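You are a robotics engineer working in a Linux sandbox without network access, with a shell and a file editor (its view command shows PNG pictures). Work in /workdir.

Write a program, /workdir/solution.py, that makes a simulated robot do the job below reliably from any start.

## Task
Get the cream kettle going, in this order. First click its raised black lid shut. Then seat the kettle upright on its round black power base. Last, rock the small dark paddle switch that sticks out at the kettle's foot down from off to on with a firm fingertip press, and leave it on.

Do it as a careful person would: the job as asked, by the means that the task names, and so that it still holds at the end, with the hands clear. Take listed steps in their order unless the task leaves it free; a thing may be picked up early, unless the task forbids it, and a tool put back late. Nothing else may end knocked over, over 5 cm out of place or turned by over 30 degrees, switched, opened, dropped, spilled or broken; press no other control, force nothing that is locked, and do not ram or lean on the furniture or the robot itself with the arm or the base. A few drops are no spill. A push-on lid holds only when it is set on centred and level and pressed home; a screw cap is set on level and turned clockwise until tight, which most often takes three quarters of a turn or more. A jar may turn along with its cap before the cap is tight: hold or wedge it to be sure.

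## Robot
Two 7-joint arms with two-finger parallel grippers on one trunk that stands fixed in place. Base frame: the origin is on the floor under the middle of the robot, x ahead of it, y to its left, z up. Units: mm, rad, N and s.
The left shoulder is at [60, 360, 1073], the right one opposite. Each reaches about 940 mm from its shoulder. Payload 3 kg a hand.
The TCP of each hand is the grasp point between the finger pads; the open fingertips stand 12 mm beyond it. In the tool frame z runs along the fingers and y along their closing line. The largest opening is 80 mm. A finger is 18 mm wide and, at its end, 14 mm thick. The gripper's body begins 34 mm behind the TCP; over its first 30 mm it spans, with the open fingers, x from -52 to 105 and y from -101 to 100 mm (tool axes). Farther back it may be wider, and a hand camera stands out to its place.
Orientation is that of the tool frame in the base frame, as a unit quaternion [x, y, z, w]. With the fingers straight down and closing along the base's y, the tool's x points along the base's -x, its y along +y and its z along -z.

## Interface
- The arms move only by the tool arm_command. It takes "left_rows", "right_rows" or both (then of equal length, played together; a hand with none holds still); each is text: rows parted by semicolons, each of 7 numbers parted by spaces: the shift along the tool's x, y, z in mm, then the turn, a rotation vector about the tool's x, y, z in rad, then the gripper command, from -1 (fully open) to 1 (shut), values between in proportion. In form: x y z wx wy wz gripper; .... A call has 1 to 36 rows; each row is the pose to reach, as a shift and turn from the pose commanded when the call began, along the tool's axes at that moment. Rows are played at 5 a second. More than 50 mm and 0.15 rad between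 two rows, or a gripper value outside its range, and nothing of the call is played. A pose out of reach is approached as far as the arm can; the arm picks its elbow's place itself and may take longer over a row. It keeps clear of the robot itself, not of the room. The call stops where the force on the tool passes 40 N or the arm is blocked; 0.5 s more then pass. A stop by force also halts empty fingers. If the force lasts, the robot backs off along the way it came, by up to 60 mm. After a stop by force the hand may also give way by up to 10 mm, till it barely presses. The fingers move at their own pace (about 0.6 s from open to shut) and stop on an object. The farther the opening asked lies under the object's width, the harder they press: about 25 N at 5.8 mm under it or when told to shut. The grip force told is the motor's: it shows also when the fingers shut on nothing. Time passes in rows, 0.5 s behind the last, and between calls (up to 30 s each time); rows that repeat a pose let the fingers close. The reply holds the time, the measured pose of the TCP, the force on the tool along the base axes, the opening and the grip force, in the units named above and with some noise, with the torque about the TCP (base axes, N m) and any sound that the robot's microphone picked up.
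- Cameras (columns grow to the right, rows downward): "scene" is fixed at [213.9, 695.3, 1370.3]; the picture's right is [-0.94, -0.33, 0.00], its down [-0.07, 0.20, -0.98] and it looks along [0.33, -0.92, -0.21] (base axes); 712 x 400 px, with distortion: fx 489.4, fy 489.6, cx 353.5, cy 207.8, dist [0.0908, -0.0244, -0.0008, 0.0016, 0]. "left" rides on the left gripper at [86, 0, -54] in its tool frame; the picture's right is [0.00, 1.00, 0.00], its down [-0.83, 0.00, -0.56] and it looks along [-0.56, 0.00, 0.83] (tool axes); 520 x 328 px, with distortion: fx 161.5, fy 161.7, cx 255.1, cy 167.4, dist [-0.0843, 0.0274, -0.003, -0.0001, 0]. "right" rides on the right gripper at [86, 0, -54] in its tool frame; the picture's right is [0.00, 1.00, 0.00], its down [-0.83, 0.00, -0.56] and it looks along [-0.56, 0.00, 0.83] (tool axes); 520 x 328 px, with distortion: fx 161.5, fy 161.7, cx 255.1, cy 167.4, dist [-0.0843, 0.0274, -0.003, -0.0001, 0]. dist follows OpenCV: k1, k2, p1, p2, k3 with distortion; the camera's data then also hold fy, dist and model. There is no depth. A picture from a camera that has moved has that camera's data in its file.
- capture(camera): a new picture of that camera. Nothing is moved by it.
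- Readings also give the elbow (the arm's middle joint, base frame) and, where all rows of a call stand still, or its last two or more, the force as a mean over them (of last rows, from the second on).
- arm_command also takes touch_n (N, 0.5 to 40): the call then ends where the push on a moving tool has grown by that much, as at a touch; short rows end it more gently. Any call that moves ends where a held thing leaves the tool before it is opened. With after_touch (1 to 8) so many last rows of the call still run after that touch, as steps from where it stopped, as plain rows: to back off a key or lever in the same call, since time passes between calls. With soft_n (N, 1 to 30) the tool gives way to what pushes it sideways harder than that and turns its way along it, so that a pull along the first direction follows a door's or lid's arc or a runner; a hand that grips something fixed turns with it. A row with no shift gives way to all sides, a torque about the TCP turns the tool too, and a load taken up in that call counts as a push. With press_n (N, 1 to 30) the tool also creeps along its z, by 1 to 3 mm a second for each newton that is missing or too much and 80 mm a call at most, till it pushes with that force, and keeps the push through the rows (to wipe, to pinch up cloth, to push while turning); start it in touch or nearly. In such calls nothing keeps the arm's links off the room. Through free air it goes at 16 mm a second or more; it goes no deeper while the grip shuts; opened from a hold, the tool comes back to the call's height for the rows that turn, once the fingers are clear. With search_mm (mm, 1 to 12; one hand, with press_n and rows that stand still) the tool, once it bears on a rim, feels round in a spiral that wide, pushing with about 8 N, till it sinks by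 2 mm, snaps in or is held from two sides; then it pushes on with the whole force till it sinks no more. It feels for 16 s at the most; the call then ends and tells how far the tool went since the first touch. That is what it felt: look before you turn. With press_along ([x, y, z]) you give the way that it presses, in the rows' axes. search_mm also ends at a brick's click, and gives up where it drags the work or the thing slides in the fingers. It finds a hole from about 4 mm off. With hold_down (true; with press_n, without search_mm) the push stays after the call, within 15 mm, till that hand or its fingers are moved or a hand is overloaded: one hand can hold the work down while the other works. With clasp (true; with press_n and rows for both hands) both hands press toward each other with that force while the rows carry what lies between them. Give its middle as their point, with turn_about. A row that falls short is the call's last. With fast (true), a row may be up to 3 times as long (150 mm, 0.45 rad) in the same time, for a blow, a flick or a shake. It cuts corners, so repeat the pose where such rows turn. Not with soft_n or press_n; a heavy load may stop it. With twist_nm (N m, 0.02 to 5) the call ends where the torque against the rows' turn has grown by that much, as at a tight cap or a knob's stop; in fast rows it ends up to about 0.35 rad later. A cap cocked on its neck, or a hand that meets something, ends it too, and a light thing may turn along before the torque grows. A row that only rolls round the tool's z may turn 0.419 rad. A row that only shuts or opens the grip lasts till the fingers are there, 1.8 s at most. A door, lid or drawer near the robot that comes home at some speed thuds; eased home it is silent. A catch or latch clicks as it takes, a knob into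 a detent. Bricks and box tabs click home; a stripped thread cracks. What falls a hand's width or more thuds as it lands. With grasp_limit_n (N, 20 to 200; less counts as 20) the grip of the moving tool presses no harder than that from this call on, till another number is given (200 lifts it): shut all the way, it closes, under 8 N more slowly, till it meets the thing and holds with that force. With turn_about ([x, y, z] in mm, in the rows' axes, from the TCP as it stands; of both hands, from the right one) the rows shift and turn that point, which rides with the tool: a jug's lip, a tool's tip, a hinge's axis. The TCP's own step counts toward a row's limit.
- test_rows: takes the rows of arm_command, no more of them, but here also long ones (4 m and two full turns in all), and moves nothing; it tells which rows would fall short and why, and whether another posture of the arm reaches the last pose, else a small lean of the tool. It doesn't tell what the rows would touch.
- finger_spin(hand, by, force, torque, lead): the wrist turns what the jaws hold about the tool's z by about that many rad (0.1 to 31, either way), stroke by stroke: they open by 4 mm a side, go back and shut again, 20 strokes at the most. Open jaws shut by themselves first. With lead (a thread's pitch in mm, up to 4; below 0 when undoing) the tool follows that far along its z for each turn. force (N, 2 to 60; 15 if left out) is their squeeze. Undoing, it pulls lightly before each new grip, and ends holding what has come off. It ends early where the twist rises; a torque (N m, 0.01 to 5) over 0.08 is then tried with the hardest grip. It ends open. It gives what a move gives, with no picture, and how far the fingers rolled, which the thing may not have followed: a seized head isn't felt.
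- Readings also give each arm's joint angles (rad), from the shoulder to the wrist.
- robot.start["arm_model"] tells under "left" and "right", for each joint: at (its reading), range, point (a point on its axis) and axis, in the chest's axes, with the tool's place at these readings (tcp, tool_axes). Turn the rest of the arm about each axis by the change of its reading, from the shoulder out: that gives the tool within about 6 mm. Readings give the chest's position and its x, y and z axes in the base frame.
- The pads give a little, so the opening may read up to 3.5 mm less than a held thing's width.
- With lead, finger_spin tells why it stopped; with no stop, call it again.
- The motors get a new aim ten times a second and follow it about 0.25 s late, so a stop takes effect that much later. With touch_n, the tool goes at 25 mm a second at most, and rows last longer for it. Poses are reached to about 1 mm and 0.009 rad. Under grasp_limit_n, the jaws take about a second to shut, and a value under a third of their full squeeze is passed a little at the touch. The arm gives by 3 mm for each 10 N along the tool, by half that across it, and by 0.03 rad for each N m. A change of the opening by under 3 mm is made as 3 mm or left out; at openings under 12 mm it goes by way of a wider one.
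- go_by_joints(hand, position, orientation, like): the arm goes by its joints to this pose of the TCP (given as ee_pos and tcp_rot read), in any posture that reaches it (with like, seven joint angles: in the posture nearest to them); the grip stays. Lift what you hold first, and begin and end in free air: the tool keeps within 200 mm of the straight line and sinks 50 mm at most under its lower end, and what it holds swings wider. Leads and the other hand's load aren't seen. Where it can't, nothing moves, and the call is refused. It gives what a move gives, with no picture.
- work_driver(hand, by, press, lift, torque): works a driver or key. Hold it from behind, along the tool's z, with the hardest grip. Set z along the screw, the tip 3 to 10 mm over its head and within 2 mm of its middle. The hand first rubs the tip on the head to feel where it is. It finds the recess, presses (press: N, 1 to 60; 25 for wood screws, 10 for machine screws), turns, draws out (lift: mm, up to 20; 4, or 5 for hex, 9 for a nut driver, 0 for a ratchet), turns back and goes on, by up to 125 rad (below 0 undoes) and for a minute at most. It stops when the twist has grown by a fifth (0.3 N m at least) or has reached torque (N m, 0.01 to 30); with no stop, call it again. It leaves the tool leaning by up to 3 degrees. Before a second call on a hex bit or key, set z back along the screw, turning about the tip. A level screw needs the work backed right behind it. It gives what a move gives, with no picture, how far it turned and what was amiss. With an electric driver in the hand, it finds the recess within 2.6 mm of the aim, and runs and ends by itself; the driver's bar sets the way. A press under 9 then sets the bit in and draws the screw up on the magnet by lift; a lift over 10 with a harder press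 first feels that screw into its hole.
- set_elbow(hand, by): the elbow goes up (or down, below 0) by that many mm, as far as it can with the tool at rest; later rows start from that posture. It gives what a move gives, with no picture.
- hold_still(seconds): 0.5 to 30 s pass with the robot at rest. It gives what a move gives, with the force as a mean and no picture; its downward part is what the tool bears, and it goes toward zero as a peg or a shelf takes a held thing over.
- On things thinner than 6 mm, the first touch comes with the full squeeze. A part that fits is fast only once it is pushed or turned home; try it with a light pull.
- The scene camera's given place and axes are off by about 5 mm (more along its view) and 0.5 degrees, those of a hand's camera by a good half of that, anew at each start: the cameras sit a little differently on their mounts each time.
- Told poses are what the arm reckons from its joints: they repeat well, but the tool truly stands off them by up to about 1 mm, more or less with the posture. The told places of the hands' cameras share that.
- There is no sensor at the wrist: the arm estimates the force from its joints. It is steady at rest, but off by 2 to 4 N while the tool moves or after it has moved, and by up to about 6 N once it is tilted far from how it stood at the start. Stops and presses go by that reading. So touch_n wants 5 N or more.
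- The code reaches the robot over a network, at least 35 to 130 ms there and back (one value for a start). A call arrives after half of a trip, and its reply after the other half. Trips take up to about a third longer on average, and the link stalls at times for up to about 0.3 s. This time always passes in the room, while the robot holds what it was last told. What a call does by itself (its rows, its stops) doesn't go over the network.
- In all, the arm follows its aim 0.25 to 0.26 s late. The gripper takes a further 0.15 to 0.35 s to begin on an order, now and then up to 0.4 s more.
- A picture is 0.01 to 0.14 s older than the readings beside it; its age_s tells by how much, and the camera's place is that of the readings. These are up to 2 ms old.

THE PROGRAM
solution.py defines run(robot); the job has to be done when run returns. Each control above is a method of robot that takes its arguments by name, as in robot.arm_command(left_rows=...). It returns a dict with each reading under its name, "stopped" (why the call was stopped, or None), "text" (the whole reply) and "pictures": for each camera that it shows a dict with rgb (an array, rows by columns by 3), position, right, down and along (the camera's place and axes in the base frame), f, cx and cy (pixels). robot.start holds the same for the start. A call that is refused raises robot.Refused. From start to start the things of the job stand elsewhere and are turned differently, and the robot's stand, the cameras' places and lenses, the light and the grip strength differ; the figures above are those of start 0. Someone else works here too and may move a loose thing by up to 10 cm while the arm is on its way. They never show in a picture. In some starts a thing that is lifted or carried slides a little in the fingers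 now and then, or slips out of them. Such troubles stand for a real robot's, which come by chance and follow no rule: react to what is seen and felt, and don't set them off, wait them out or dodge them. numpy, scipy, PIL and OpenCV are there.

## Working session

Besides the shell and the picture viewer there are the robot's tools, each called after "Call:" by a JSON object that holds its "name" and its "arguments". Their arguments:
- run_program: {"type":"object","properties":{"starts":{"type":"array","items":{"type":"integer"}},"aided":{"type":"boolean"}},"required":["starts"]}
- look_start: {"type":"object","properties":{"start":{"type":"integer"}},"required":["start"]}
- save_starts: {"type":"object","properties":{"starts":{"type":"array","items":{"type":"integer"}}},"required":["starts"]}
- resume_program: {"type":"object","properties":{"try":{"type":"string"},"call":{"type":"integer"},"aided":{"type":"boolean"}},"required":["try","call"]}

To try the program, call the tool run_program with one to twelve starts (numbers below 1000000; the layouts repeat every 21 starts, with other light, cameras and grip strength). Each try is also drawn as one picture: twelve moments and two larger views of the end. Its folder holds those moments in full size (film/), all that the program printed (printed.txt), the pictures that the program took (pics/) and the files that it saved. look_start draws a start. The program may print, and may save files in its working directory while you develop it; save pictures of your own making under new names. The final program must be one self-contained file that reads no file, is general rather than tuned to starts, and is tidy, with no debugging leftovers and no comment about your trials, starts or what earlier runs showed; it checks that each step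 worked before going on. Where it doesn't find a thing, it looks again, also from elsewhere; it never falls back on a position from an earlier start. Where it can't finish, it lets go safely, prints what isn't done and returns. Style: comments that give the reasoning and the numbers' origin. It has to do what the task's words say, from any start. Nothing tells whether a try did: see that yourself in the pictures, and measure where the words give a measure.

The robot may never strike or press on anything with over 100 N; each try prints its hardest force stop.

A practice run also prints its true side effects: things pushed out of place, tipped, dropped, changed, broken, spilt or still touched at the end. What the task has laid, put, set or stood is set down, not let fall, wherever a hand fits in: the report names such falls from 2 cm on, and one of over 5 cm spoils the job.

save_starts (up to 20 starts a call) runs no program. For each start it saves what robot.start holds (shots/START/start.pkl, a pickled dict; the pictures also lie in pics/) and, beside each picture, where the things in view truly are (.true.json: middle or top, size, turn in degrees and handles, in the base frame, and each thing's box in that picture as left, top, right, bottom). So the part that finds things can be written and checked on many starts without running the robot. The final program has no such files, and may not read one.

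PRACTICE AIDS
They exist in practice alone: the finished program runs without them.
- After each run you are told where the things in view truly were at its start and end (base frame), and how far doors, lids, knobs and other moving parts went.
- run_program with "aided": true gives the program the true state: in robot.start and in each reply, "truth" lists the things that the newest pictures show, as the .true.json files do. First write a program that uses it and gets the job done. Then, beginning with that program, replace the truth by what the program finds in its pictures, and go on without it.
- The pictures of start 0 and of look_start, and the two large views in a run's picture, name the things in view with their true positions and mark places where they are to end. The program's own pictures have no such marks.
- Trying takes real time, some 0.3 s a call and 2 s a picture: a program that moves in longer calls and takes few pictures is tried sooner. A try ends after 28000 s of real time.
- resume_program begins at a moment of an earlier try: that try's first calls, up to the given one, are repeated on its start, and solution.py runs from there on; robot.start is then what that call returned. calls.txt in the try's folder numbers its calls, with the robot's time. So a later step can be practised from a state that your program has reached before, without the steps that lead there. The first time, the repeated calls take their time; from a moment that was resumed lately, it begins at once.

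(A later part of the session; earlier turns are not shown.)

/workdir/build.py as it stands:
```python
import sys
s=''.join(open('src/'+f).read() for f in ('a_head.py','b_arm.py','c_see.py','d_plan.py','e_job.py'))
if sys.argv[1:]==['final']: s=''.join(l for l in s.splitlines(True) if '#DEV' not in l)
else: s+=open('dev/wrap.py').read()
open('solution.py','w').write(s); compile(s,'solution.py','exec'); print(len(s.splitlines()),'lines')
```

```bash
cd /workdir; wc -l src/*.py; cat src/a_head.py src/b_arm.py
```

```text
   86 src/a_head.py
   84 src/b_arm.py
  619 src/c_see.py
  273 src/d_plan.py
  365 src/e_job.py
 1427 total
"""Shut the kettle's lid, seat the kettle on its power base and switch it on.

Seeing: colour templates find the things roughly.  A Kalman filter then fits
their outlines to the edges in the pictures, and with them the errors of the
cameras' mounts, because the base leaves the kettle's foot only 4 mm of play.

Moving: each step has several possible ways (hand, heading, lean).  They are
played on a model of the arm, and the one with the most room is taken.

Units are mm, rad and N.  A hand's pose is [x, y, z, heading, pitch, roll]: the
fingers point along the heading, by pitch under the horizon, and at roll 0 the
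camera is below them.  The kettle's axes are x to the spout, y to the left and
z up, from the middle of its foot.
"""
import copy
import itertools
from typing import NamedTuple

import cv2
import numpy as np
from scipy.ndimage import map_coordinates
from scipy.spatial.transform import Rotation

DEG = np.pi / 180
UP = np.array([0.0, 0.0, 1.0])
HANDS = ("left", "right")

# Sizes, measured by fitting outlines to pictures of the things from all sides.
TOP = 920.0                     # the worktop's height
SEAT = 16.0                     # the floor of the base's dish, over the worktop
BASE_HEIGHT = 21.5
PLAY = 4.0                      # of the kettle's foot in the dish, to each side
CORD = 6.0                      # the thickness of the base's cord, which may lie across the dish
HINGE = np.array([-62.0, 0.0, 199.0])
LID_OPEN = 82 * DEG
KNOB_X, KNOB_TOP = 11.4, 226.0
PADDLE_BEARING = 120 * DEG      # from the spout, anticlockwise
PADDLE_PIVOT = np.array([72.6, 0.0, 22.0])
PADDLE_ON = 14 * DEG
LAMP = 107.5                    # on the paddle, from the kettle's axis
# The handle is a tube; these are points (x, z) of its middle line, and its radius there.
HANDLE = np.array([(-61, 176.2, 11.5), (-95, 179.3, 11.8), (-109.8, 174.8, 11.8),
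                   (-119.6, 163.1, 11.7), (-122.4, 149, 11.6), (-124.5, 109, 11.1),
                   (-126.8, 69, 10.8), (-121.4, 53.7, 11.1), (-109.5, 44, 11.4),
                   (-95, 40, 11.6), (-74, 33.8, 10)])


class Trouble(Exception):
    """A step did not go as planned; the text says how."""


def level(heading):
    """The level unit vector with this heading."""
    return np.array([np.cos(heading), np.sin(heading), 0.0])


def turn(rotvec):
    return Rotation.from_rotvec(rotvec).as_matrix()


def tool_axes(pose):
    """The rotation matrix of a hand's pose, or of each of many."""
    angles = np.asarray(pose)[..., 3:] + [0, np.pi / 2, 0]
    return Rotation.from_euler("ZYZ", angles).as_matrix()


def ring(radius, z, x=0.0, count=48):
    angle = np.arange(count) * 2 * np.pi / count
    return np.c_[x + radius * np.cos(angle), radius * np.sin(angle), np.full(count, float(z))]


def rings(*circles, x=0.0, count=48):
    """Points of level circles (radius, z) about one upright axis."""
    return np.concatenate([ring(radius, z, x, count) for radius, z in circles])


def lattice(*axes):
    """All combinations of the values, one a row."""
    return np.array(list(itertools.product(*axes)), float)


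def ramp(value, zero, one):
    """A soft threshold: 0 at zero, 1 at one, straight between."""
    return np.clip((value - zero) / (one - zero), 0, 1)


# ---------------------------------------------------------------- the arms

# Balls (x, y, z, radius) in the tool's axes that cover the gripper's body (202 mm wide, from
# 34 mm behind the TCP), the block on its back, the camera on its rod, and the wrist's last link.
HAND_BALLS = np.array(
    [(0, y, -54, 21) for y in range(-75, 76, 30)] + [(0, y, -47, 15) for y in (-89, 89)]
    + [(0, y, -82, 29) for y in range(-74, 75, 37)]
    + [(-35, 0, -54, 21), (86, 0, -54, 24), (55, 0, -75, 14)]
    + [(0, 0, z, 52) for z in (-130, -175, -220)], float)
FINGER_BALLS = np.array([(0, y, z, r) for y in (-8, 8) for z, r in ((0, 11), (-20, 15))], float)


class Arm:
    """One arm: its kinematics, for many postures at once, and what it was last told."""

    def __init__(self, start, hand):
        model = start["arm_model"][hand]
        origin, axes = np.array(start["chest position"]), np.array(start["chest axes"])
        self.hand = hand
        self.zero = np.array(model["at"])
        self.low, self.high = np.array(model["range"]).T
        self.points = np.array(model["point"]) @ axes + origin
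        self.axes = np.array(model["axis"]) @ axes
        self.tcp = np.array(model["tcp"]) @ axes + origin
        self.tool = (np.array(model["tool_axes"]) @ axes).T
        # The last joint has room for a half turn only one way, and the arms are mirrored.
        self.side = 1 if hand == "left" else -1
        self.camera_up = self.side * np.pi
        self.grip = -1.0
        self.read(start)
        heading = np.arctan2(-self.rotation[0, 1], self.rotation[1, 1])
        pitch = np.arctan2(-self.rotation[2, 2], self.rotation[:, 2] @ level(heading))
        self.pose = np.r_[self.position, heading, pitch, 0.0]
        self.told = self.position, self.rotation
        self.way_out = []       # the poses that lead from close quarters back into the open

    def read(self, reply):
        self.position = np.array(reply[self.hand + "_ee_pos"])
        self.rotation = Rotation.from_quat(reply[self.hand + "_tcp_rot"]).as_matrix()
        self.joints = np.array(reply[self.hand + "_joint angles"])
        self.force = np.array(reply[self.hand + "_force"])
        self.gap = reply[self.hand + "_finger_gap"]

    def forward(self, joints):
        """The tool's place and axes, and each joint's place and axis."""
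        rotation, shift = np.tile(np.eye(3), (len(joints), 1, 1)), np.zeros((len(joints), 3))
        points, axes = [], []
        for angle, point, axis in zip((joints - self.zero).T, self.points, self.axes):
            points.append(rotation @ point + shift)
            axes.append(rotation @ axis)
            rotation = rotation @ turn(np.outer(angle, axis))
            shift = points[-1] - rotation @ point
        return (rotation @ self.tcp + shift, rotation @ self.tool,
                np.stack(points, 1), np.stack(axes, 1))

    def follow(self, joints, poses):
        """One least-motion step toward the poses, which is how the arm picks its elbow.

        Also gives how far off they were; 1 rad counts as 300 mm, the hand's length.
        """
        tcp, tool, points, axes = self.forward(joints)
        twist = Rotation.from_matrix(tool_axes(poses) @ tool.transpose(0, 2, 1)).as_rotvec()
        error = np.c_[(poses[:, :3] - tcp) / 300, twist]
        slopes = np.concatenate([np.cross(axes, tcp[:, None] - points) / 300, axes], 2)
        normal = slopes.transpose(0, 2, 1) @ slopes + 1e-3 * np.eye(6)
        step = (slopes @ np.linalg.solve(normal, error[..., None]))[..., 0]
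        return np.clip(joints + step, self.low, self.high), 300 * np.linalg.norm(error, axis=1)

    def balls(self, joints):
        """Centres and radii of balls that cover the arm, all but its fingers."""
        tcp, tool, points, axes = self.forward(joints)
        shoulder, upper, elbow, wrist = (points[:, j] for j in (1, 2, 3, 5))
        # The forearm runs along its own joint's axis, bows out and meets the wrist from one side.
        back, bow = self.side * axes[:, 4], -self.side * axes[:, 5]
        links = [(shoulder, 75), ((shoulder + upper) / 2, 70), (upper, 65),
                 (elbow + 55 * axes[:, 3], 65), (elbow - 55 * axes[:, 3], 65),
                 (wrist + 320 * back, 65), (wrist + 230 * back, 62),
                 (wrist + 160 * back + 45 * bow, 52), (wrist + 80 * back + 85 * bow, 40),
                 (wrist + 72 * bow, 58), (wrist, 56)]
        hand = tcp[:, None] + HAND_BALLS[:, :3] @ tool.transpose(0, 2, 1)
        centres = np.concatenate([np.stack([centre for centre, _ in links], 1), hand], 1)
        return centres, np.r_[[radius for _, radius in links], HAND_BALLS[:, 3]]
```

```bash
cd /workdir; cat src/d_plan.py
```

```text
# ---------------------------------------------------------------- planning

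ROW_SHIFT, ROW_TURN = 40.0, 0.13    # a little under the 50 mm and 0.15 rad that a row may have
# Pinched, the kettle swings in the fingers.  So they shut behind the handle's
# bar, in the gap between it and the body, and the kettle hangs in that cage.
CAGE = np.array([-104.0, 0.0, 140.0])
# Of a lift by 45 mm, 10 go into the cage's slack and the arm's bending: the foot then clears
# the base's rim by 13 mm, and the kettle is low enough to stay upright if it slips out.
LIFT = 45.0
# On the paddle's top, which reaches from 97 to 126 mm off the kettle's axis.
PRESS = 115 * level(PADDLE_BEARING) + 24 * UP
STAND_OFF = 90.0                    # from here the camera sees the foot past the gripper
BLOCKED = 100.0                     # the least cost of a way that has no room
HANDICAP = {"left": 0, "right": 0.1}    # a tie goes to the hand on the switch's side
RISE = np.r_[UP, 0, 0, 0]           # lifts a pose by 1 mm
TRAVEL = TOP + 330                  # at this height the hand passes over the shut kettle
# Balls that cover the carried kettle, in its own axes: body and paddle.
KETTLE_BALLS = np.array([(0, 0, 50, 84), (0, 0, 150, 80), (*PRESS, 18)])


def pose_at(point, heading, pitch, roll):
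    return np.r_[point, heading, pitch, roll]


def between(first, last, shift=ROW_SHIFT):
    """Evenly spaced poses, a row apart, from after first up to last."""
    change = last - first
    rows = max(np.linalg.norm(change[..., :3], axis=-1).max() / shift,
               np.abs(change[..., 3:]).sum(-1).max() / ROW_TURN, 1)
    return np.linspace(first, last, int(np.ceil(rows)) + 1)[1:]


def parking_way(arm, corner):
    """To high up before the arm's own shoulder, out of the other's way, fingers down.

    The hand may be a finger's width from the fridge's side.  So it first draws back from the
    wall, 5 degrees inward as the wall's heading is good to 2, till 250 mm before the worktop.
    """
    parked = pose_at([250, 330 * arm.side, 1400], 0, 90 * DEG, arm.pose[5])
    x, y, heading = (parked[0] + 250, 0, 0) if corner is None else corner
    depth = max((arm.pose[:3] - [x, y, 0]) @ level(heading) + 250, 0)
    back = arm.pose[:3] - depth * level(heading + arm.side * 5 * DEG)
    return [np.r_[back[:2], parked[2], arm.pose[3:]], parked]


def lid_way(arm, foot, heading):
    """Three poses that lead behind the open lid, then those that take it over and down.

    The fingertips follow the knob's arc, 77 mm along the lid and 40 mm out of it.
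    """
    ahead, pitch = level(heading), 40 * DEG
    along = np.cos(pitch) * ahead - np.sin(pitch) * UP

    def at_knob(angle, out):
        x, _, z = HINGE + turn([0, -angle, 0]) @ [77, 0, out]
        return pose_at(foot + x * ahead + z * UP - 8 * along, heading, pitch, arm.camera_up)

    approach = [pose_at(foot - 220 * ahead + 380 * UP, heading, 70 * DEG, arm.camera_up),
                pose_at(foot - 190 * ahead + 300 * UP, heading, pitch, arm.camera_up),
                at_knob(LID_OPEN, 70)]
    arc = [at_knob(angle * DEG, 40) for angle in (82, 70, 55, 40, 25, 10)] + [at_knob(0, 52)]
    return approach + arc


def survey_pose(arm, foot, heading, base):
    """Over the kettle, part of the way to the base, where the camera sees down on both."""
    point = foot + 0.3 * (base - foot) - 60 * level(heading)
    return pose_at([*point[:2], TOP + 305], heading, 25 * DEG, arm.camera_up)


def cage_pose(arm, foot, heading, back=0.0, up=0.0):
    point = foot + (CAGE[0] - back) * level(heading) + (CAGE[2] + up) * UP
    return pose_at(point, heading, 0, arm.camera_up)


def lean(world, point):
    """How far the kettle's tilt shifts this point of it."""
    return (world.rotation - turn(world.heading * UP)) @ point


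def handle_way(arm, foot, heading):
    """From above down to behind the handle, and on till the fingers are round it."""
    above = cage_pose(arm, foot, heading, STAND_OFF, 150)
    above[4] = 20 * DEG
    return [above, cage_pose(arm, foot, heading, STAND_OFF), cage_pose(arm, foot, heading)]


def carry_way(arm, foot, heading, base, swerve, final):
    """Up, then over the base with the final heading, by a point swerve mm left of halfway."""
    foot = np.r_[foot[:2], TOP]
    aside = np.cross(UP, base - foot) / max(np.linalg.norm(base - foot), 200)
    return [cage_pose(arm, foot, heading, up=LIFT),
            cage_pose(arm, (foot + base) / 2 + swerve * aside, (heading + final) / 2, up=LIFT),
            cage_pose(arm, base, final, up=LIFT)]


def switch_ways(foot, heading, options):
    """For each (slant, pitch, roll, finger): poses high up, 25 mm over the paddle, on it, pressed.

    slant is the fingers' heading off the kettle's radius.  finger is 0 for both fingers,
    shut, and 1 or -1 for one finger of the open hand.  A fingertip is 18 by 14 mm and ends
    12 mm beyond the TCP.  Its lowest point is aimed at the paddle, which goes down by 10 mm.
    """
    slant, pitch, roll, finger = options.T
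    facing = heading + PADDLE_BEARING - np.pi + slant
    on = np.c_[np.zeros((len(options), 3)), facing, pitch, roll]
    axes = tool_axes(on)
    low = -np.clip(axes[:, 2, :2] / 0.4, -1, 1)
    across = np.where(finger, 7, 14) * low[:, 1] + 47 * finger
    tip = np.c_[9 * low[:, 0], across, np.full(len(on), 12)]
    on[:, :3] = foot + turn(heading * UP) @ PRESS - (axes @ tip[..., None])[..., 0]
    high = on.copy()
    high[:, :2] -= 70 * np.c_[np.cos(facing), np.sin(facing)]
    high[:, 2] = TRAVEL
    return np.stack([high, on + 25 * RISE, on, on - 10 * RISE], 1)


def post_gaps(centres, radii, posts):
    """How far the nearest ball stays from the nearest post, for each posture."""
    x, y, radius, bottom, top = np.reshape(posts, (-1, 5)).T
    out = np.hypot(centres[..., :1] - x, centres[..., 1:2] - y) - radius
    over = np.maximum(centres[..., 2:] - top, bottom - centres[..., 2:])
    return (corner_gap(out, over) - radii[:, None]).min((1, 2), initial=np.inf)


def corner_gap(a, b):
    """The distance from the quadrant where a and b are both negative; below 0 within it."""
    return np.hypot(np.maximum(a, 0), np.maximum(b, 0)) + np.minimum(np.maximum(a, b), 0)


def hand_margins(poses, openings, world, kettle):
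    """The room round hands at these poses: to the worktop, the kettle and the other things."""
    local = np.tile(np.r_[HAND_BALLS, FINGER_BALLS], (len(poses), 1, 1))
    local[:, len(HAND_BALLS):, 1] += np.outer(openings / 2, np.sign(FINGER_BALLS[:, 1]))
    centres = poses[:, None, :3] + local[..., :3] @ tool_axes(poses).transpose(0, 2, 1)
    return ball_margins(centres, local[0, :, 3], world, kettle)


def ball_margins(centres, radii, world, kettle):
    """The worktop and the kettle are known to 2 mm, the rest to 10: 20 and 50 mm are ample."""
    x, y, heading = world.corner
    ahead, left, _ = np.moveaxis((centres - [x, y, 0]) @ turn(heading * UP), -1, 0)
    # The fridge's side is 120 mm past the worktop's end, and its door stands out by 70 mm.
    fridge = (corner_gap(-ahead - 70, left + 120) - radii).min(1)
    worktop = (centres[..., 2] - TOP - radii).min(1)
    return np.c_[worktop / 20, post_gaps(centres, radii, kettle) / 20,
                 post_gaps(centres, radii, world.posts) / 50, fridge / 50]


def cost_of(margins):
    """The lower the more room there is.  The balls and posts are a tenth of a margin too large."""
    short = np.clip(1 - margins, 0, 3)
    return (short ** 2).sum(1) + BLOCKED * (short > 1.1).any(1)


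class Rehearsal:
    """Plays many ways at once on an arm's model and keeps each way's tightest margins.

    A margin is 1 where there is ample room and 0 where there is none.
    """

    def __init__(self, arm, world, count):
        self.arm, self.world = arm, world
        self.joints = np.tile(arm.joints, (count, 1))
        self.poses = np.tile(arm.pose, (count, 1))
        self.margins = np.ones((count, 7))

    def play(self, ways, kettle=(), loaded=False):
        ways = np.array(ways, float)
        ways = np.broadcast_to(ways, (len(self.poses), *ways.shape[-2:]))
        for goal in ways.transpose(1, 0, 2):
            for poses in between(self.poses, goal):
                for _ in range(3):
                    self.joints, miss = self.arm.follow(self.joints, poses)
                self.margins = np.minimum(self.margins, self.measure(poses, miss, kettle, loaded))
            self.poses = goal
        return self

    def costs(self):
        return cost_of(self.margins)

    def measure(self, poses, miss, kettle, loaded):
        arm = self.arm
        room = ball_margins(*arm.balls(self.joints), self.world, kettle)
        if loaded:
            # In the level hand the kettle's x, y and z are the tool's z, -y and x.
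            local = (KETTLE_BALLS[:, :3] - CAGE)[:, ::-1] * [1, -1, 1]
            load = poses[:, None, :3] + local @ tool_axes(poses).transpose(0, 2, 1)
            gaps = post_gaps(load, KETTLE_BALLS[:, 3], self.world.posts)
            room[:, 2] = np.minimum(room[:, 2], gaps / 50)
        limits = np.minimum(self.joints - arm.low, arm.high - self.joints).min(1)
        # Ample are 0.2 rad to any joint's limit, and an elbow bent 0.5 rad from straight, which
        # it is at 0.47.  A pose that is missed by 5 mm is out of reach.
        return np.c_[room, limits / 0.2, (self.joints[:, 3] - 0.47) / 0.5, 1 - miss / 5]


def plan_lid(arms, world):
    """The cost and the arm of the best way to the lid."""
    plans = []
    for arm in arms:
        cost, = Rehearsal(arm, world, 1).play(lid_way(arm, world.foot, world.heading)).costs()
        plans.append((cost + HANDICAP[arm.hand], arm))
    return min(plans, key=lambda plan: plan[0])


def plan_press(arms, world, foot, heading, failed=()):
    """The cost, the arm and the (slant, pitch, roll, finger) of the best way to the switch.

    Between the mug and the blender the hand may fit only rolled, or open and with one finger.
    So some thousand holds are tried for the hand alone, and the 100 best with the arm.
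    """
    kettle, plans = posts_of("kettle", foot, heading), []
    for arm in arms:
        options = lattice(np.arange(-60, 81, 15) * DEG, np.arange(20, 81, 7.5) * DEG,
                          arm.side * np.arange(-75, 260, 15) * DEG, (0, -1, 1))
        ways = switch_ways(foot, heading, options)
        slant, pitch, roll, finger = options.T
        opening = 80 * np.abs(finger)
        hand = np.minimum(*(hand_margins(ways[:, k], opening, world, kettle) for k in (1, 3)))
        # Where there is room, both fingertips press, squarely; a hold that failed is shunned.
        awkward = 0.04 * (slant ** 2 + np.sin(roll) ** 2 + (pitch - 50 * DEG) ** 2)
        awkward += 0.1 * np.abs(finger)
        for hold in failed:
            axes = tool_axes(switch_ways(foot, heading, hold[None])[0, 2])
            awkward += np.abs(tool_axes(ways[:, 2]) - axes).max((1, 2)) < 0.4
        # The wrist is 207 mm behind the TCP, and at most 800 mm from the shoulder.
        wrist = ways[:, 2, :3] - 207 * tool_axes(ways[:, 2])[:, :, 2]
        reach = (800 - np.linalg.norm(wrist - arm.points[1], axis=1)) / 60
        best = np.argsort(cost_of(np.c_[hand, reach]) + awkward)[:100]
        margins = Rehearsal(arm, world, len(best)).play(ways[best], kettle).margins
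        high, over, _, pressed = ways[best].transpose(1, 0, 2)
        for poses in np.r_[between(high, over, 20), between(over, pressed, 20)]:
            hand = hand_margins(poses, opening[best], world, kettle)
            margins[:, :4] = np.minimum(margins[:, :4], hand)
        # A hold that the hand already has is kept, unless another is clearly better.
        swing = np.minimum(np.abs(high[:, 3:] - arm.pose[3:]).sum(1), 1)
        costs = cost_of(margins) + awkward[best] + 0.05 * swing + HANDICAP[arm.hand]
        plans.append((costs.min(), arm, options[best[costs.argmin()]]))
        if costs.min() < 0.15:
            break
    return min(plans, key=lambda plan: plan[0])


def plan_carry(arms, world):
    """The cost, the arm, the swerve and the final heading of the best way to seat the kettle.

    The base takes the kettle at any heading, so it is turned to where the switch is best reached.
    """
    foot, heading, base, seat, carries = world.foot, world.heading, world.base, world.seat, []
    options = lattice((0, -50, -100, 60), heading + np.arange(-45, 61, 7.5) * DEG)
    for arm in arms:
        rehearsal = Rehearsal(arm, world, len(options))
        rehearsal.play(handle_way(arm, foot, heading))
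        rehearsal.play([carry_way(arm, foot, heading, base, *option) for option in options],
                       loaded=True)
        rehearsal.play([handle_way(arm, seat, final)[::-1] for _, final in options])
        detour = 0.2 * (options[:, 1] - heading) ** 2 + np.abs(options[:, 0]) / 5000
        costs = rehearsal.costs() + detour + HANDICAP[arm.hand]
        carries += [(cost, arm, *option) for cost, option in zip(costs, options)]
    carries.sort(key=lambda carry: carry[0])
    if carries[0][0] >= BLOCKED:
        raise Trouble("there is no free way to carry the kettle")
    # The press is dear to plan, so it is only for carries that can still come out best.
    best, tried = (np.inf,), set()
    for cost, arm, swerve, final in carries:
        if cost < min(best[0] - 0.05, BLOCKED) and final not in tried:
            tried.add(final)
            total = cost + plan_press(arms, world, seat, final)[0]
            if total < best[0]:
                best = total, arm, swerve, final
    return best
```

```bash
cd /workdir; cat src/e_job.py
```

```text
# ---------------------------------------------------------------- the job

GUARD = 12.0        # N; well over the 2 to 6 N by which the force reading errs
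WEIGHT = 14.0       # N; the kettle with its water
# High and near the robot, where nothing stands, and apart so that each sees past something else.
LOOKOUTS = [(420, 160, 1400), (360, 360, 1420), (300, 20, 1440)]


class Load:
    """The kettle while it hangs in a hand."""

    def __init__(self, arm, world):
        self.arm = arm
        self.origin, self.heading = world.foot, world.heading
        self.empty_reading = arm.force[2]
        # The foot in the tool's axes, once the handle has slid down onto the fingers.
        self.hold = np.array([-CAGE[2] - 10, 0, -CAGE[0] - 3])
        self.way_back = [cage_pose(arm, np.r_[world.foot[:2], TOP], world.heading, up=LIFT)]

    @property
    def foot(self):
        return self.arm.position + self.arm.rotation @ self.hold

    @property
    def hangs(self):
        return self.empty_reading - self.arm.force[2] > WEIGHT / 2


class Job:
    def __init__(self, robot):
        self.robot = robot
        self.arms = [Arm(robot.start, hand) for hand in HANDS]
        self.working = self.arms[0]
        self.world = World()
        self.load = None
        self.clicked = False
        self.holds_tried = []
        self.shut = self.seated = self.on = False       # each is set once it has been checked

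    # Moving and looking

    def move(self, arm, way, shift=ROW_SHIFT, grip=None, **options):
        """Takes the hand through the poses; tells whether it got there without being stopped."""
        arm.grip = arm.grip if grip is None else grip
        poses = np.concatenate([between(a, b, shift) for a, b in zip([arm.pose, *way], way)])
        return all(self.play(arm, poses[first:first + 36], **options)
                   for first in range(0, len(poses), 36))

    def play(self, arm, poses, **options):
        """Sends up to 36 poses as one call."""
        place, axes = arm.told
        shifts = (poses[:, :3] - place) @ axes
        turns = Rotation.from_matrix(axes.T @ tool_axes(poses)).as_rotvec()
        rows = np.c_[shifts, turns, np.full(len(poses), arm.grip)]
        text = ";".join(" ".join("%.4f" % value for value in row) for row in rows)
        reply = self.robot.arm_command(**{arm.hand + "_rows": text}, **options)
        self.clicked |= "click" in reply["text"]
        for each in self.arms:
            each.read(reply)
        # How far the hand is from each pose; 0.02 rad count about as 2 mm.
        miss = np.maximum(np.linalg.norm(poses[:, :3] - arm.position, axis=1),
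                          70 * np.linalg.norm(tool_axes(poses) - arm.rotation, axis=(1, 2)))
        print('  move', arm.hand, reply['time'], arm.position, poses[-1, 3:] / DEG, 'miss %.1f' % miss[-1], 'F', arm.force, 'gap', arm.gap, reply['stopped'], [l for l in reply['text'].split('\n') if not l.startswith(('time', 'left', 'right', 'chest', 'stopped'))])  #DEV
        # Rows count from the pose last commanded.  During and just after a load or a press the
        # hand stands up to 8 mm off that; after a long free way, a miss means the count is lost.
        free = not (self.load or options) and np.linalg.norm(shifts[-1]) > 100
        arrived = not (reply["stopped"] or free and miss[-1] > 15)
        arm.pose = poses[-1].copy() if arrived else np.r_[arm.position, poses[miss.argmin(), 3:]]
        if not arrived or free and miss[-1] > 2:
            arm.told = arm.position, arm.rotation
        else:
            arm.told = arm.pose[:3], tool_axes(arm.pose)
        return arrived

    def go(self, arm, way, **options):
        """A move that nothing should stop."""
        if not self.move(arm, way, **options):
            raise Trouble("the %s hand was stopped on its way" % arm.hand)

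    def look(self, *cameras):
        """Brings the world up to date from new pictures, and gives their views."""
        world, views = self.world, []
        for camera in cameras:
            picture = self.robot.capture(camera=camera)["pictures"][camera]
            views.append(View(camera, picture, self.arms, world.state))
        world.update(views)
        self.robot.note(self)  #DEV
        if self.seated and np.linalg.norm(world.foot - world.seat) > CORD + PLAY:
            self.seated = self.on = False
            raise Trouble("the kettle has been moved off its base")
        return views

    def take(self, arm):
        """Makes this arm the working one and parks the other."""
        other, = (each for each in self.arms if each is not arm)
        way = parking_way(other, self.world.corner)
        if np.linalg.norm(other.pose - way[-1]) > 5:
            self.go(other, way)
        self.working = arm

    def close_in(self, arm, aim):
        """Looks and goes on to aim(), a pose that depends on the kettle, till that stays put."""
        for _ in range(4):
            self.look(arm.hand, "scene")
            goal = aim()
            # A turn counts at the handle, 100 mm out.  The cameras err by far less than 25 mm, so
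            # more than that means the kettle was moved; the arm itself is good to about 1 mm.
            off = np.linalg.norm(goal[:3] - arm.pose[:3]) + 100 * abs(goal[3] - arm.pose[3])
            if off > 25:
                break
            if off > 0.7:
                self.go(arm, [goal], touch_n=GUARD)
            if off < 4:
                return
        raise Trouble("the kettle has been moved")

    def get_clear(self):
        """Puts the kettle back if it hangs in the hand, and leads the hand out the way it came."""
        arm = self.working
        if self.load:
            self.move(arm, self.load.way_back, shift=15)
            self.set_down(arm, self.load.origin[2])
        if arm.way_out:
            way, arm.way_out = arm.way_out, []
            self.go(arm, way)

    def look_round(self):
        """Finds the things, from where the hands are or else from other places."""
        left = self.arms[0]
        for lookout in [None] + LOOKOUTS:
            if lookout:
                self.take(left)
                self.go(left, [pose_at(lookout, 0, 85 * DEG, left.pose[5])])
            try:
                self.world.note_others(self.look(*CAMERA))
                return
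            except Trouble as trouble:
                print("Looking from elsewhere, as %s." % trouble)
        raise Trouble("the kettle and its base were not both found")

    def survey(self, arm):
        """A close look down on the kettle, its lid, the base and what stands round them."""
        world = self.world
        self.go(arm, [survey_pose(arm, world.foot, world.heading, world.base)], grip=-1)
        views = self.look(*CAMERA)
        world.note_others(views)
        return views

    # The lid

    def shut_lid(self):
        world = self.world
        cost, arm = plan_lid(self.arms, world)
        if cost >= BLOCKED:
            raise Trouble("there is no free way to the lid")

        def way():
            return lid_way(arm, world.foot, world.heading)

        self.take(arm)
        self.go(arm, way()[:2], grip=1)
        self.close_in(arm, lambda: way()[1])
        arm.way_out = way()[1:2]
        self.go(arm, way()[2:3])
        self.close_in(arm, lambda: way()[2])
        # From about 55 degrees on the lid falls by itself; a press on its knob makes sure of the
        # catch.  With the fingers on the shut lid's knob the TCP is 14 mm above it.
        self.clicked = False
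        self.move(arm, way()[3:], shift=12, touch_n=GUARD)
        touched = not self.move(arm, [way()[-1] - 27 * RISE], shift=3, touch_n=8)
        home = touched and abs(arm.position[2] - world.foot[2] - KNOB_TOP - 14) < 6
        caught = home or self.clicked
        world.lid = 0.0 if caught else LID_OPEN
        arm.way_out = [np.r_[arm.pose[:2], TOP + 310, arm.pose[3:]]]
        self.get_clear()
        views = self.survey(arm)
        world.lid = max((0.0, LID_OPEN), key=lambda angle: world.lid_agreement(views, angle))
        self.shut = caught and not world.lid
        if not self.shut:
            raise Trouble("the lid did not click shut")

    # The base

    def seat_kettle(self):
        world = self.world
        _, arm, swerve, final = plan_carry(self.arms, world)
        print('carry plan', _, arm.hand, swerve, final / DEG)  #DEV
        if arm is not self.working:
            self.take(arm)
            self.survey(arm)
        planned = world.base
        self.pick_up(arm)
        for stage in range(3):
            way = carry_way(arm, self.load.origin, self.load.heading, world.base, swerve, final)
            self.carry(arm, way[stage], planned)
        # The hand bends under the load and the kettle sits differently in it each time: aim by eye.
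        for _ in range(4):
            off = (world.base - world.foot)[:2]
            if np.linalg.norm(off) < 0.7:
                break
            self.carry(arm, arm.pose + np.r_[off, 0, 0, 0, 0], planned)
        if np.linalg.norm((world.base - world.foot)[:2]) > PLAY - 1:
            raise Trouble("the kettle could not be centred over its base")
        self.set_down(arm, world.seat[2])
        self.look(arm.hand, "scene")
        # Caught on the rim it stands 3 mm high and off the middle by more than its play.  On the
        # cord it stands high too, and leans by up to 5 degrees, but is in the middle and has power.
        aside, high = np.hypot(*(world.foot - world.seat)[:2]), (world.foot - world.seat)[2]
        print('seated?', world.foot - world.seat, world.tilt / DEG)  #DEV
        flat = aside < PLAY + 1 and abs(high) < 2 and world.tilt < 1.5 * DEG
        on_cord = aside < PLAY - 1 and 0 < high < CORD + 1.5 and world.tilt < 6 * DEG
        self.seated = flat or on_cord
        self.get_clear()
        if not self.seated:
            raise Trouble("the kettle does not sit home on its base")
        if not flat:
            print("The kettle is centred but stands %.0f mm high, as on the base's cord." % high)

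    def pick_up(self, arm):
        world = self.world

        def way():
            """As for an upright kettle with its handle where this one has it."""
            return handle_way(arm, world.foot + lean(world, CAGE), world.heading)

        self.go(arm, way()[:1], grip=-1)
        self.close_in(arm, lambda: way()[0])
        arm.way_out = way()[:1]
        self.go(arm, way()[1:2])
        self.close_in(arm, lambda: way()[1])
        arm.way_out = way()[1::-1]
        self.go(arm, way()[2:], shift=15, touch_n=GUARD)
        self.close_in(arm, lambda: way()[2])
        # Step by step, so that the fingers centre the bar gently.  Behind it they can shut fully.
        gentle = all(self.move(arm, [arm.pose], grip=grip) for grip in (0.2, 0.4, 0.6, 0.8, 1.0))
        if not gentle or arm.gap > 4:
            self.move(arm, [arm.pose], grip=-1)
            raise Trouble("the fingers did not shut behind the handle")
        self.load = Load(arm, world)

    def carry(self, arm, goal, planned_base):
        """Takes the hanging kettle on to the goal, and sees how it hangs there."""
        world, load = self.world, self.load
        if np.linalg.norm(world.base - planned_base) > 15:
            if Rehearsal(arm, world, 1).play([goal], loaded=True).costs()[0] >= BLOCKED:
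                raise Trouble("the base has been moved out of the planned way")
        # The lift is slow, so that nothing swings; the rows at rest give a steady force reading.
        rises = goal[2] - arm.pose[2] > 10
        arrived = self.move(arm, [goal, goal, goal], shift=5 if rises else 15)
        world.place(KETTLE, [*load.foot, 0, 0, arm.pose[3]], ANYHOW)
        if not load.hangs:
            self.let_go(arm, TOP)
            raise Trouble("the kettle does not hang in the hand")
        if not arrived:
            raise Trouble("the kettle met something on its way")
        load.way_back.insert(0, goal)
        self.look(arm.hand, "scene")
        load.hold = arm.rotation.T @ (world.foot - arm.position)

    def set_down(self, arm, height):
        """Lowers the kettle till it stands, at this height or else on the worktop, and lets go.

        The arm unbends by 8 mm as the weight leaves it, so it is sent that and 3 mm past the touch.
        The kettle hangs tilted by 2 degrees; the hand follows its handle as it rights itself.
        """
        righting = np.r_[lean(self.world, CAGE)[:2], 0, 0, 0, 0]
        for floor in (height, TOP):
            touch = arm.pose - (self.load.foot[2] - floor) * RISE
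            rest = touch - 11 * RISE - righting
            touched = not self.move(arm, [touch, rest, rest], shift=4, touch_n=WEIGHT + 8)
            if touched or not self.load.hangs:
                break
        self.let_go(arm, floor)

    def let_go(self, arm, height):
        """Opens the hand and draws it back from the kettle, which stands about at this height."""
        foot, self.load = np.r_[self.load.foot[:2], height], None
        self.world.place(KETTLE, [*foot, 0, 0, arm.pose[3]], ANYHOW)
        self.move(arm, [arm.pose], grip=-1)
        above, behind, _ = handle_way(arm, foot, arm.pose[3])
        arm.way_out = [above]
        self.go(arm, [behind], shift=20)

    # The switch

    def switch_on(self):
        world, arm, hold = self.world, None, None

        def way():
            return switch_ways(world.foot + lean(world, PRESS), world.heading, hold[None])[0]

        # The look from over the switch shows best what stands beside it, and may change the plan.
        for _ in range(3):
            views = self.look(*CAMERA)
            if self.holds_tried and self.check_switch(views):
                return
            world.note_others(views)
            cost, best_arm, best = plan_press(self.arms, world, world.foot, world.heading,
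                                              self.holds_tried)
            print('press plan', cost, best_arm.hand, best[:3] / DEG, best[3])  #DEV
            if cost >= BLOCKED:
                # Seated anew and turned otherwise, the kettle may offer its switch better.
                self.seated = plan_carry(self.arms, world)[0] >= BLOCKED
                raise Trouble("there is no free way to the switch")
            if best_arm is arm and np.array_equal(best, hold):
                break
            arm, hold = best_arm, best
            self.take(arm)
            self.go(arm, way()[:1], grip=-1 if hold[3] else 1)
        arm.way_out = way()[:1]
        if not self.move(arm, way()[1:2], touch_n=GUARD):
            self.holds_tried.append(hold)
            raise Trouble("the %s hand met something beside the switch" % arm.hand)
        self.close_in(arm, lambda: way()[1])
        high, over, _, pressed = way()
        self.holds_tried.append(hold)
        arm.way_out = [over, high]
        # Going 6 mm past the switch's stop presses with some 10 N; it takes 29 N to tip the kettle.
        # One that rocks on the cord gives way first, and is followed further.
        self.clicked = False
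        if self.move(arm, [pressed - 6 * RISE], shift=2, touch_n=GUARD) and not self.clicked:
            self.move(arm, [pressed - 18 * RISE], shift=2, touch_n=8)
        print('depth', pressed[2] + 10 - arm.position[2])  #DEV
        snapped, self.clicked = self.clicked, False
        self.go(arm, [over + 0.15 * (high - over)])
        sprang_back = snapped and self.clicked
        world.paddle = PADDLE_ON if snapped and not sprang_back else 0.0
        arm.way_out = [high]
        views = self.look(arm.hand, "scene")
        self.get_clear()
        if not self.check_switch(views + self.look(*CAMERA)):
            # The switch latches only while the kettle sits home.
            self.seated = not sprang_back
            raise Trouble("the switch did not stay on")

    def check_switch(self, views):
        """With the finger off it, the lamp shows whether the switch stays on."""
        self.on = self.world.lamp_is_lit(views)
        self.world.paddle = PADDLE_ON if self.on else 0.0
        return self.on

    def left_to_do(self):
        steps = [(self.shut, self.shut_lid, "the lid is not shut"),
                 (self.seated, self.seat_kettle, "the kettle is not on its base"),
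                 (self.on, self.switch_on, "the switch is not on")]
        return [(step, text) for done, step, text in steps if not done]


def run(robot):
    """Does the steps in their order; after any trouble it gets clear, looks afresh and goes on."""
    job = Job(robot)
    # Eight rounds let each step go wrong twice; a ninth only gets the hand clear.
    for attempts_left in reversed(range(9)):
        try:
            job.get_clear()
            if attempts_left:
                job.look_round()
                while job.left_to_do():
                    step, _ = job.left_to_do()[0]
                    step()
                break
        except (Trouble, robot.Refused) as trouble:
            print("Trouble: %s." % trouble)
    undone = ", ".join(text for _, text in job.left_to_do())
    print("Not done: %s." % undone if undone else "The kettle is shut, seated and switched on.")
```

View /workdir/runs/024_start407/film.png

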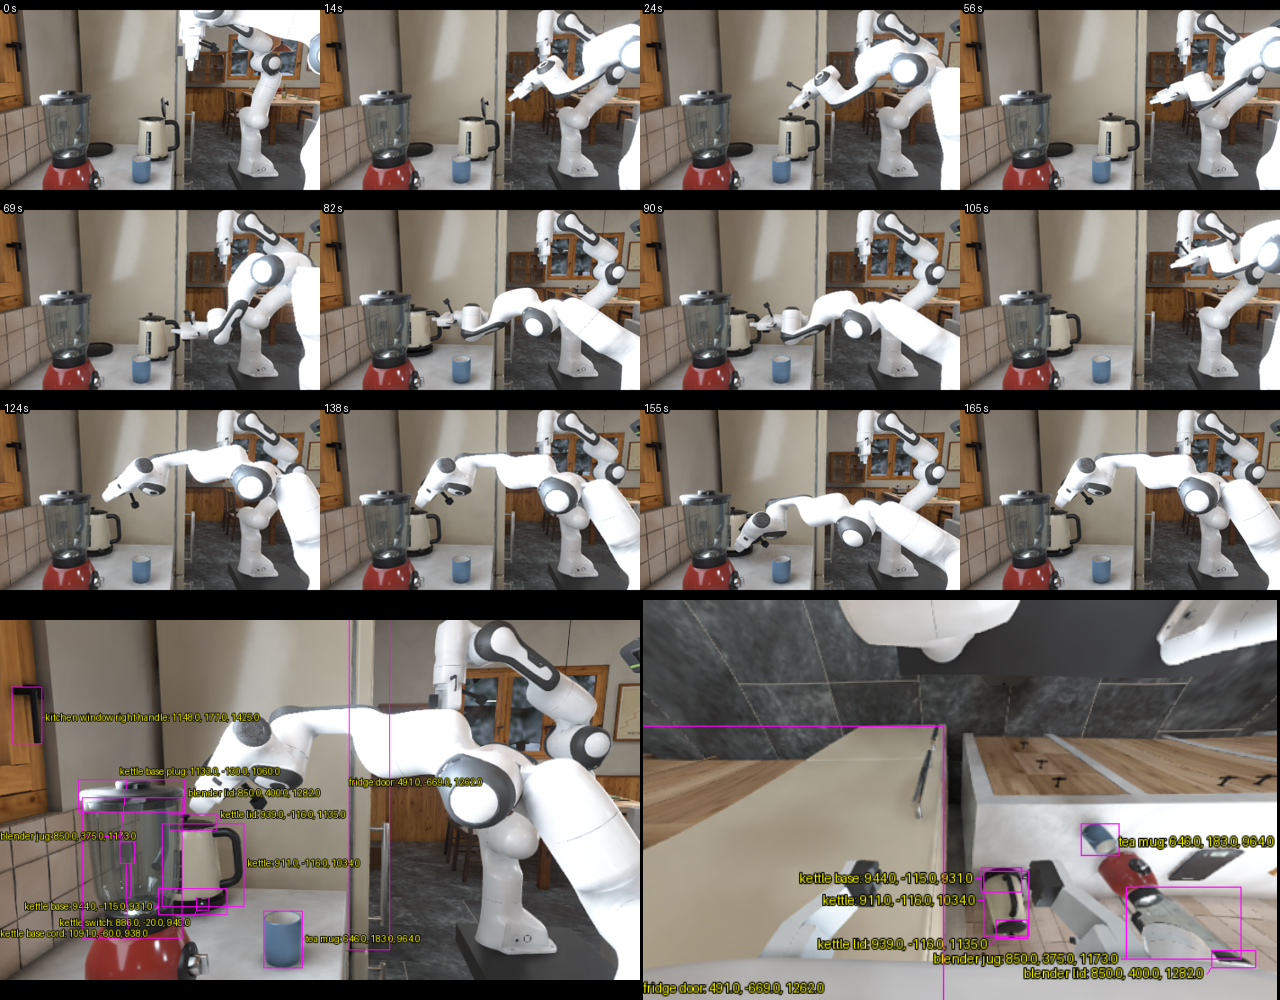

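```bash
cd /workdir; python3 build.py; ls runs/024_start407/film runs/024_start407/pics | head -80; cat runs/024_start408/calls.txt | tr '\n' ';' | cut -c1-2500; cat runs/024_start408/printed.txt
```

```text
1456 lines
runs/024_start407/film:
00_0s.png
01_14s.png
02_24s.png
03_56s.png
04_69s.png
05_82s.png
06_90s.png
07_105s.png
08_124s.png
09_138s.png
10_155s.png
11_165s.png

runs/024_start407/pics:
000_left.json
000_left.png
000_right.json
000_right.png
000_scene.json
000_scene.png
001_left.json
001_left.png
002_right.json
002_right.png
003_scene.json
003_scene.png
008_left.json
008_left.png
009_scene.json
009_scene.png
012_left.json
012_left.png
013_scene.json
013_scene.png
019_left.json
019_left.png
020_right.json
020_right.png
021_scene.json
021_scene.png
024_left.json
024_left.png
025_scene.json
025_scene.png
027_left.json
027_left.png
028_scene.json
028_scene.png
030_left.json
030_left.png
031_scene.json
031_scene.png
039_left.json
039_left.png
040_scene.json
040_scene.png
042_left.json
042_left.png
043_scene.json
043_scene.png
045_left.json
045_left.png
046_scene.json
046_scene.png
048_left.json
048_left.png
049_scene.json
049_scene.png
054_left.json
054_left.png
055_scene.json
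055_scene.png
057_left.json
057_left.png
058_right.json
058_right.png
059_scene.json
059_scene.png
062_left.json
1 0.1 s capture;2 0.2 s capture;3 0.3 s capture;4 7.8 s arm_command;5 14.8 s arm_command;6 14.8 s capture;7 14.9 s capture;8 16.3 s arm_command;9 17.3 s arm_command;10 17.4 s capture;11 17.5 s capture;12 24.4 s arm_command;13 26.7 s arm_command;14 27.7 s arm_command;15 28.9 s arm_command;16 28.9 s capture;17 29.1 s capture;18 29.3 s capture;19 47.3 s arm_command;20 47.4 s capture;21 47.5 s capture;22 47.6 s capture;23 68.7 s arm_command;24 76.0 s arm_command;25 76.0 s capture;26 76.2 s capture;27 76.3 s capture;28 81.2 s arm_command;29 81.2 s capture;30 81.4 s capture;31 83.5 s arm_command;32 83.5 s capture;33 83.7 s capture;34 88.4 s arm_command;35 88.5 s capture;36 88.6 s capture;37 90.4 s arm_command;38 91.5 s arm_command;39 92.7 s arm_command;40 93.7 s arm_command;41 94.8 s arm_command;42 98.3 s arm_command;43 98.4 s capture;44 98.5 s capture;45 102.3 s arm_command;46 102.4 s capture;47 102.5 s capture;48 106.1 s arm_command;49 106.2 s capture;50 106.3 s capture;51 108.0 s arm_command;52 108.1 s capture;53 108.2 s capture;54 111.3 s arm_command;55 114.5 s arm_command;56 116.1 s arm_command;57 116.1 s capture;58 116.3 s capture;59 118.5 s arm_command;60 118.5 s capture;61 118.7 s capture;62 118.8 s capture;63 127.5 s arm_command;64 127.6 s capture;65 127.7 s capture;66 127.9 s capture;67 145.8 s arm_command;68 145.9 s capture;69 146.1 s capture;70 151.6 s arm_command;71 152.7 s arm_command;72 152.7 s capture;73 152.9 s capture;74 155.8 s arm_command;75 155.8 s capture;76 156.0 s capture;77 156.1 s capture;
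Trouble: the left hand was stopped on its way.
The kettle is shut, seated and switched on.
```

Call:
{"name": "run_program", "arguments": {"starts": [407,408]}}

```text
start 407: the program ran to its end; ended at 158 s after 79 calls; force stops 1, the hardest at 40 N; side effects: none; picture: runs/025_start407/film.png
truly, at the start (base frame, mm): kettle lid middle [577.0, -71.0, 1176.0], turned to 81.8 degrees (shut 0.0, open 82.0); kettle middle [599.0, -70.0, 1018.0], turned -180.0 degrees; kettle base top [944.0, -115.0, 937.0], turned 143.0 degrees; kettle switch middle [575.0, 27.0, 942.0], turned to 0.0 degrees (shut 0.0, open 14.0); fridge door middle [491.0, -669.0, 1262.0], turned to 0.0 degrees (shut 0.0, open 112.0)
truly, at the end (base frame, mm): kettle lid middle [939.0, -115.0, 1135.0], turned to -0.0 degrees (shut 0.0, open 82.0); kettle middle [911.0, -115.0, 1034.0], turned -180.0 degrees; kettle switch middle [886.0, -19.0, 948.0], turned to 14.0 degrees (shut 0.0, open 14.0); kettle base middle [944.0, -115.0, 931.0], turned -17.0 degrees; blender lid middle [850.0, 400.0, 1282.0], turned -90.0 degrees; blender jug middle [850.0, 375.0, 1173.0], turned -90.0 degrees; tea mug middle [646.0, 183.0, 964.0], turned -105.0 degrees; kettle base plug middle [1133.0, -130.0, 1060.0], turned -90.0 degrees; kitchen window right handle middle [1148.0, 177.0, 1425.0], turned to 0.0 degrees (shut 0.0, open 90.0); kettle base cord middle [1091.0, -60.0, 938.0]; fridge door middle [491.0, -669.0, 1262.0], turned to 0.0 degrees (shut 0.0, open 112.0)
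truly, parts that move: kettle lid turns from 0 (shut) to 82 (open) degrees: 81.8 at the start, -0 to 81.8 on the way, -0 at the end; kettle switch turns from 0 (shut) to 14 (open) degrees: 0 at the start, 0 to 14 on the way, 14 at the end; fridge door turns from 0 (shut) to 112 (open) degrees: 0 at the start, 0 to 0 on the way, 0 at the end; candle drawer slides from 0 (shut) to 457 (open) mm: 0 at the start, 0 to 0 on the way, 0 at the end; kitchen window right handle turns from 0 (shut) to 90 (open) degrees: 0 at the start, 0 to 0 on the way, 0 at the end; blender speed dial turns from 0 (shut) to 120 (open) degrees: 0 at the start, 0 to 0 on the way, 0 at the end
seated? [-1.5  0.2 -0.1] 0.3794931832965468
Trouble: the left hand was stopped on its way.
The kettle is shut, seated and switched on.

start 408: the program ran to its end; ended at 166 s after 77 calls; force stops 1, the hardest at 40 N; side effects: none; picture: runs/025_start408/film.png
truly, at the start (base frame, mm): kettle lid middle [577.0, -70.0, 1176.0], turned to 81.8 degrees (shut 0.0, open 82.0); kettle middle [599.0, -70.0, 1018.0], turned -180.0 degrees; kettle base top [940.0, -166.0, 937.0], turned 155.0 degrees; kettle switch middle [575.0, 27.0, 942.0], turned to 0.0 degrees (shut 0.0, open 14.0)
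truly, at the end (base frame, mm): kettle lid middle [936.0, -164.0, 1135.0], turned to -0.0 degrees (shut 0.0, open 82.0); kettle middle [908.0, -160.0, 1034.0], turned 172.0 degrees; kettle switch middle [898.0, -62.0, 949.0], turned to 14.0 degrees (shut 0.0, open 14.0); kettle base plug middle [1133.0, -130.0, 1060.0], turned -90.0 degrees; kettle base middle [940.0, -166.0, 931.0], turned -5.0 degrees; tea mug middle [645.0, 184.0, 964.0], turned -105.0 degrees; blender jug middle [850.0, 375.0, 1173.0], turned -90.0 degrees; blender lid middle [850.0, 400.0, 1282.0], turned -90.0 degrees; kettle base cord middle [1073.0, -72.0, 938.0]; kitchen window right handle middle [1148.0, 177.0, 1425.0], turned to 0.0 degrees (shut 0.0, open 90.0)
truly, parts that move: kettle lid turns from 0 (shut) to 82 (open) degrees: 81.8 at the start, -0 to 81.8 on the way, -0 at the end; kettle switch turns from 0 (shut) to 14 (open) degrees: 0 at the start, 0 to 14 on the way, 14 at the end; fridge door turns from 0 (shut) to 112 (open) degrees: 0 at the start, 0 to 0 on the way, 0 at the end; candle drawer slides from 0 (shut) to 457 (open) mm: 0 at the start, 0 to 0 on the way, 0 at the end; kitchen window right handle turns from 0 (shut) to 90 (open) degrees: 0 at the start, 0 to 0 on the way, 0 at the end
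Trouble: the left hand was stopped on its way.
seated? [-0.2  0.7 -0.1] 0.22526525477119125
The kettle is shut, seated and switched on.
```

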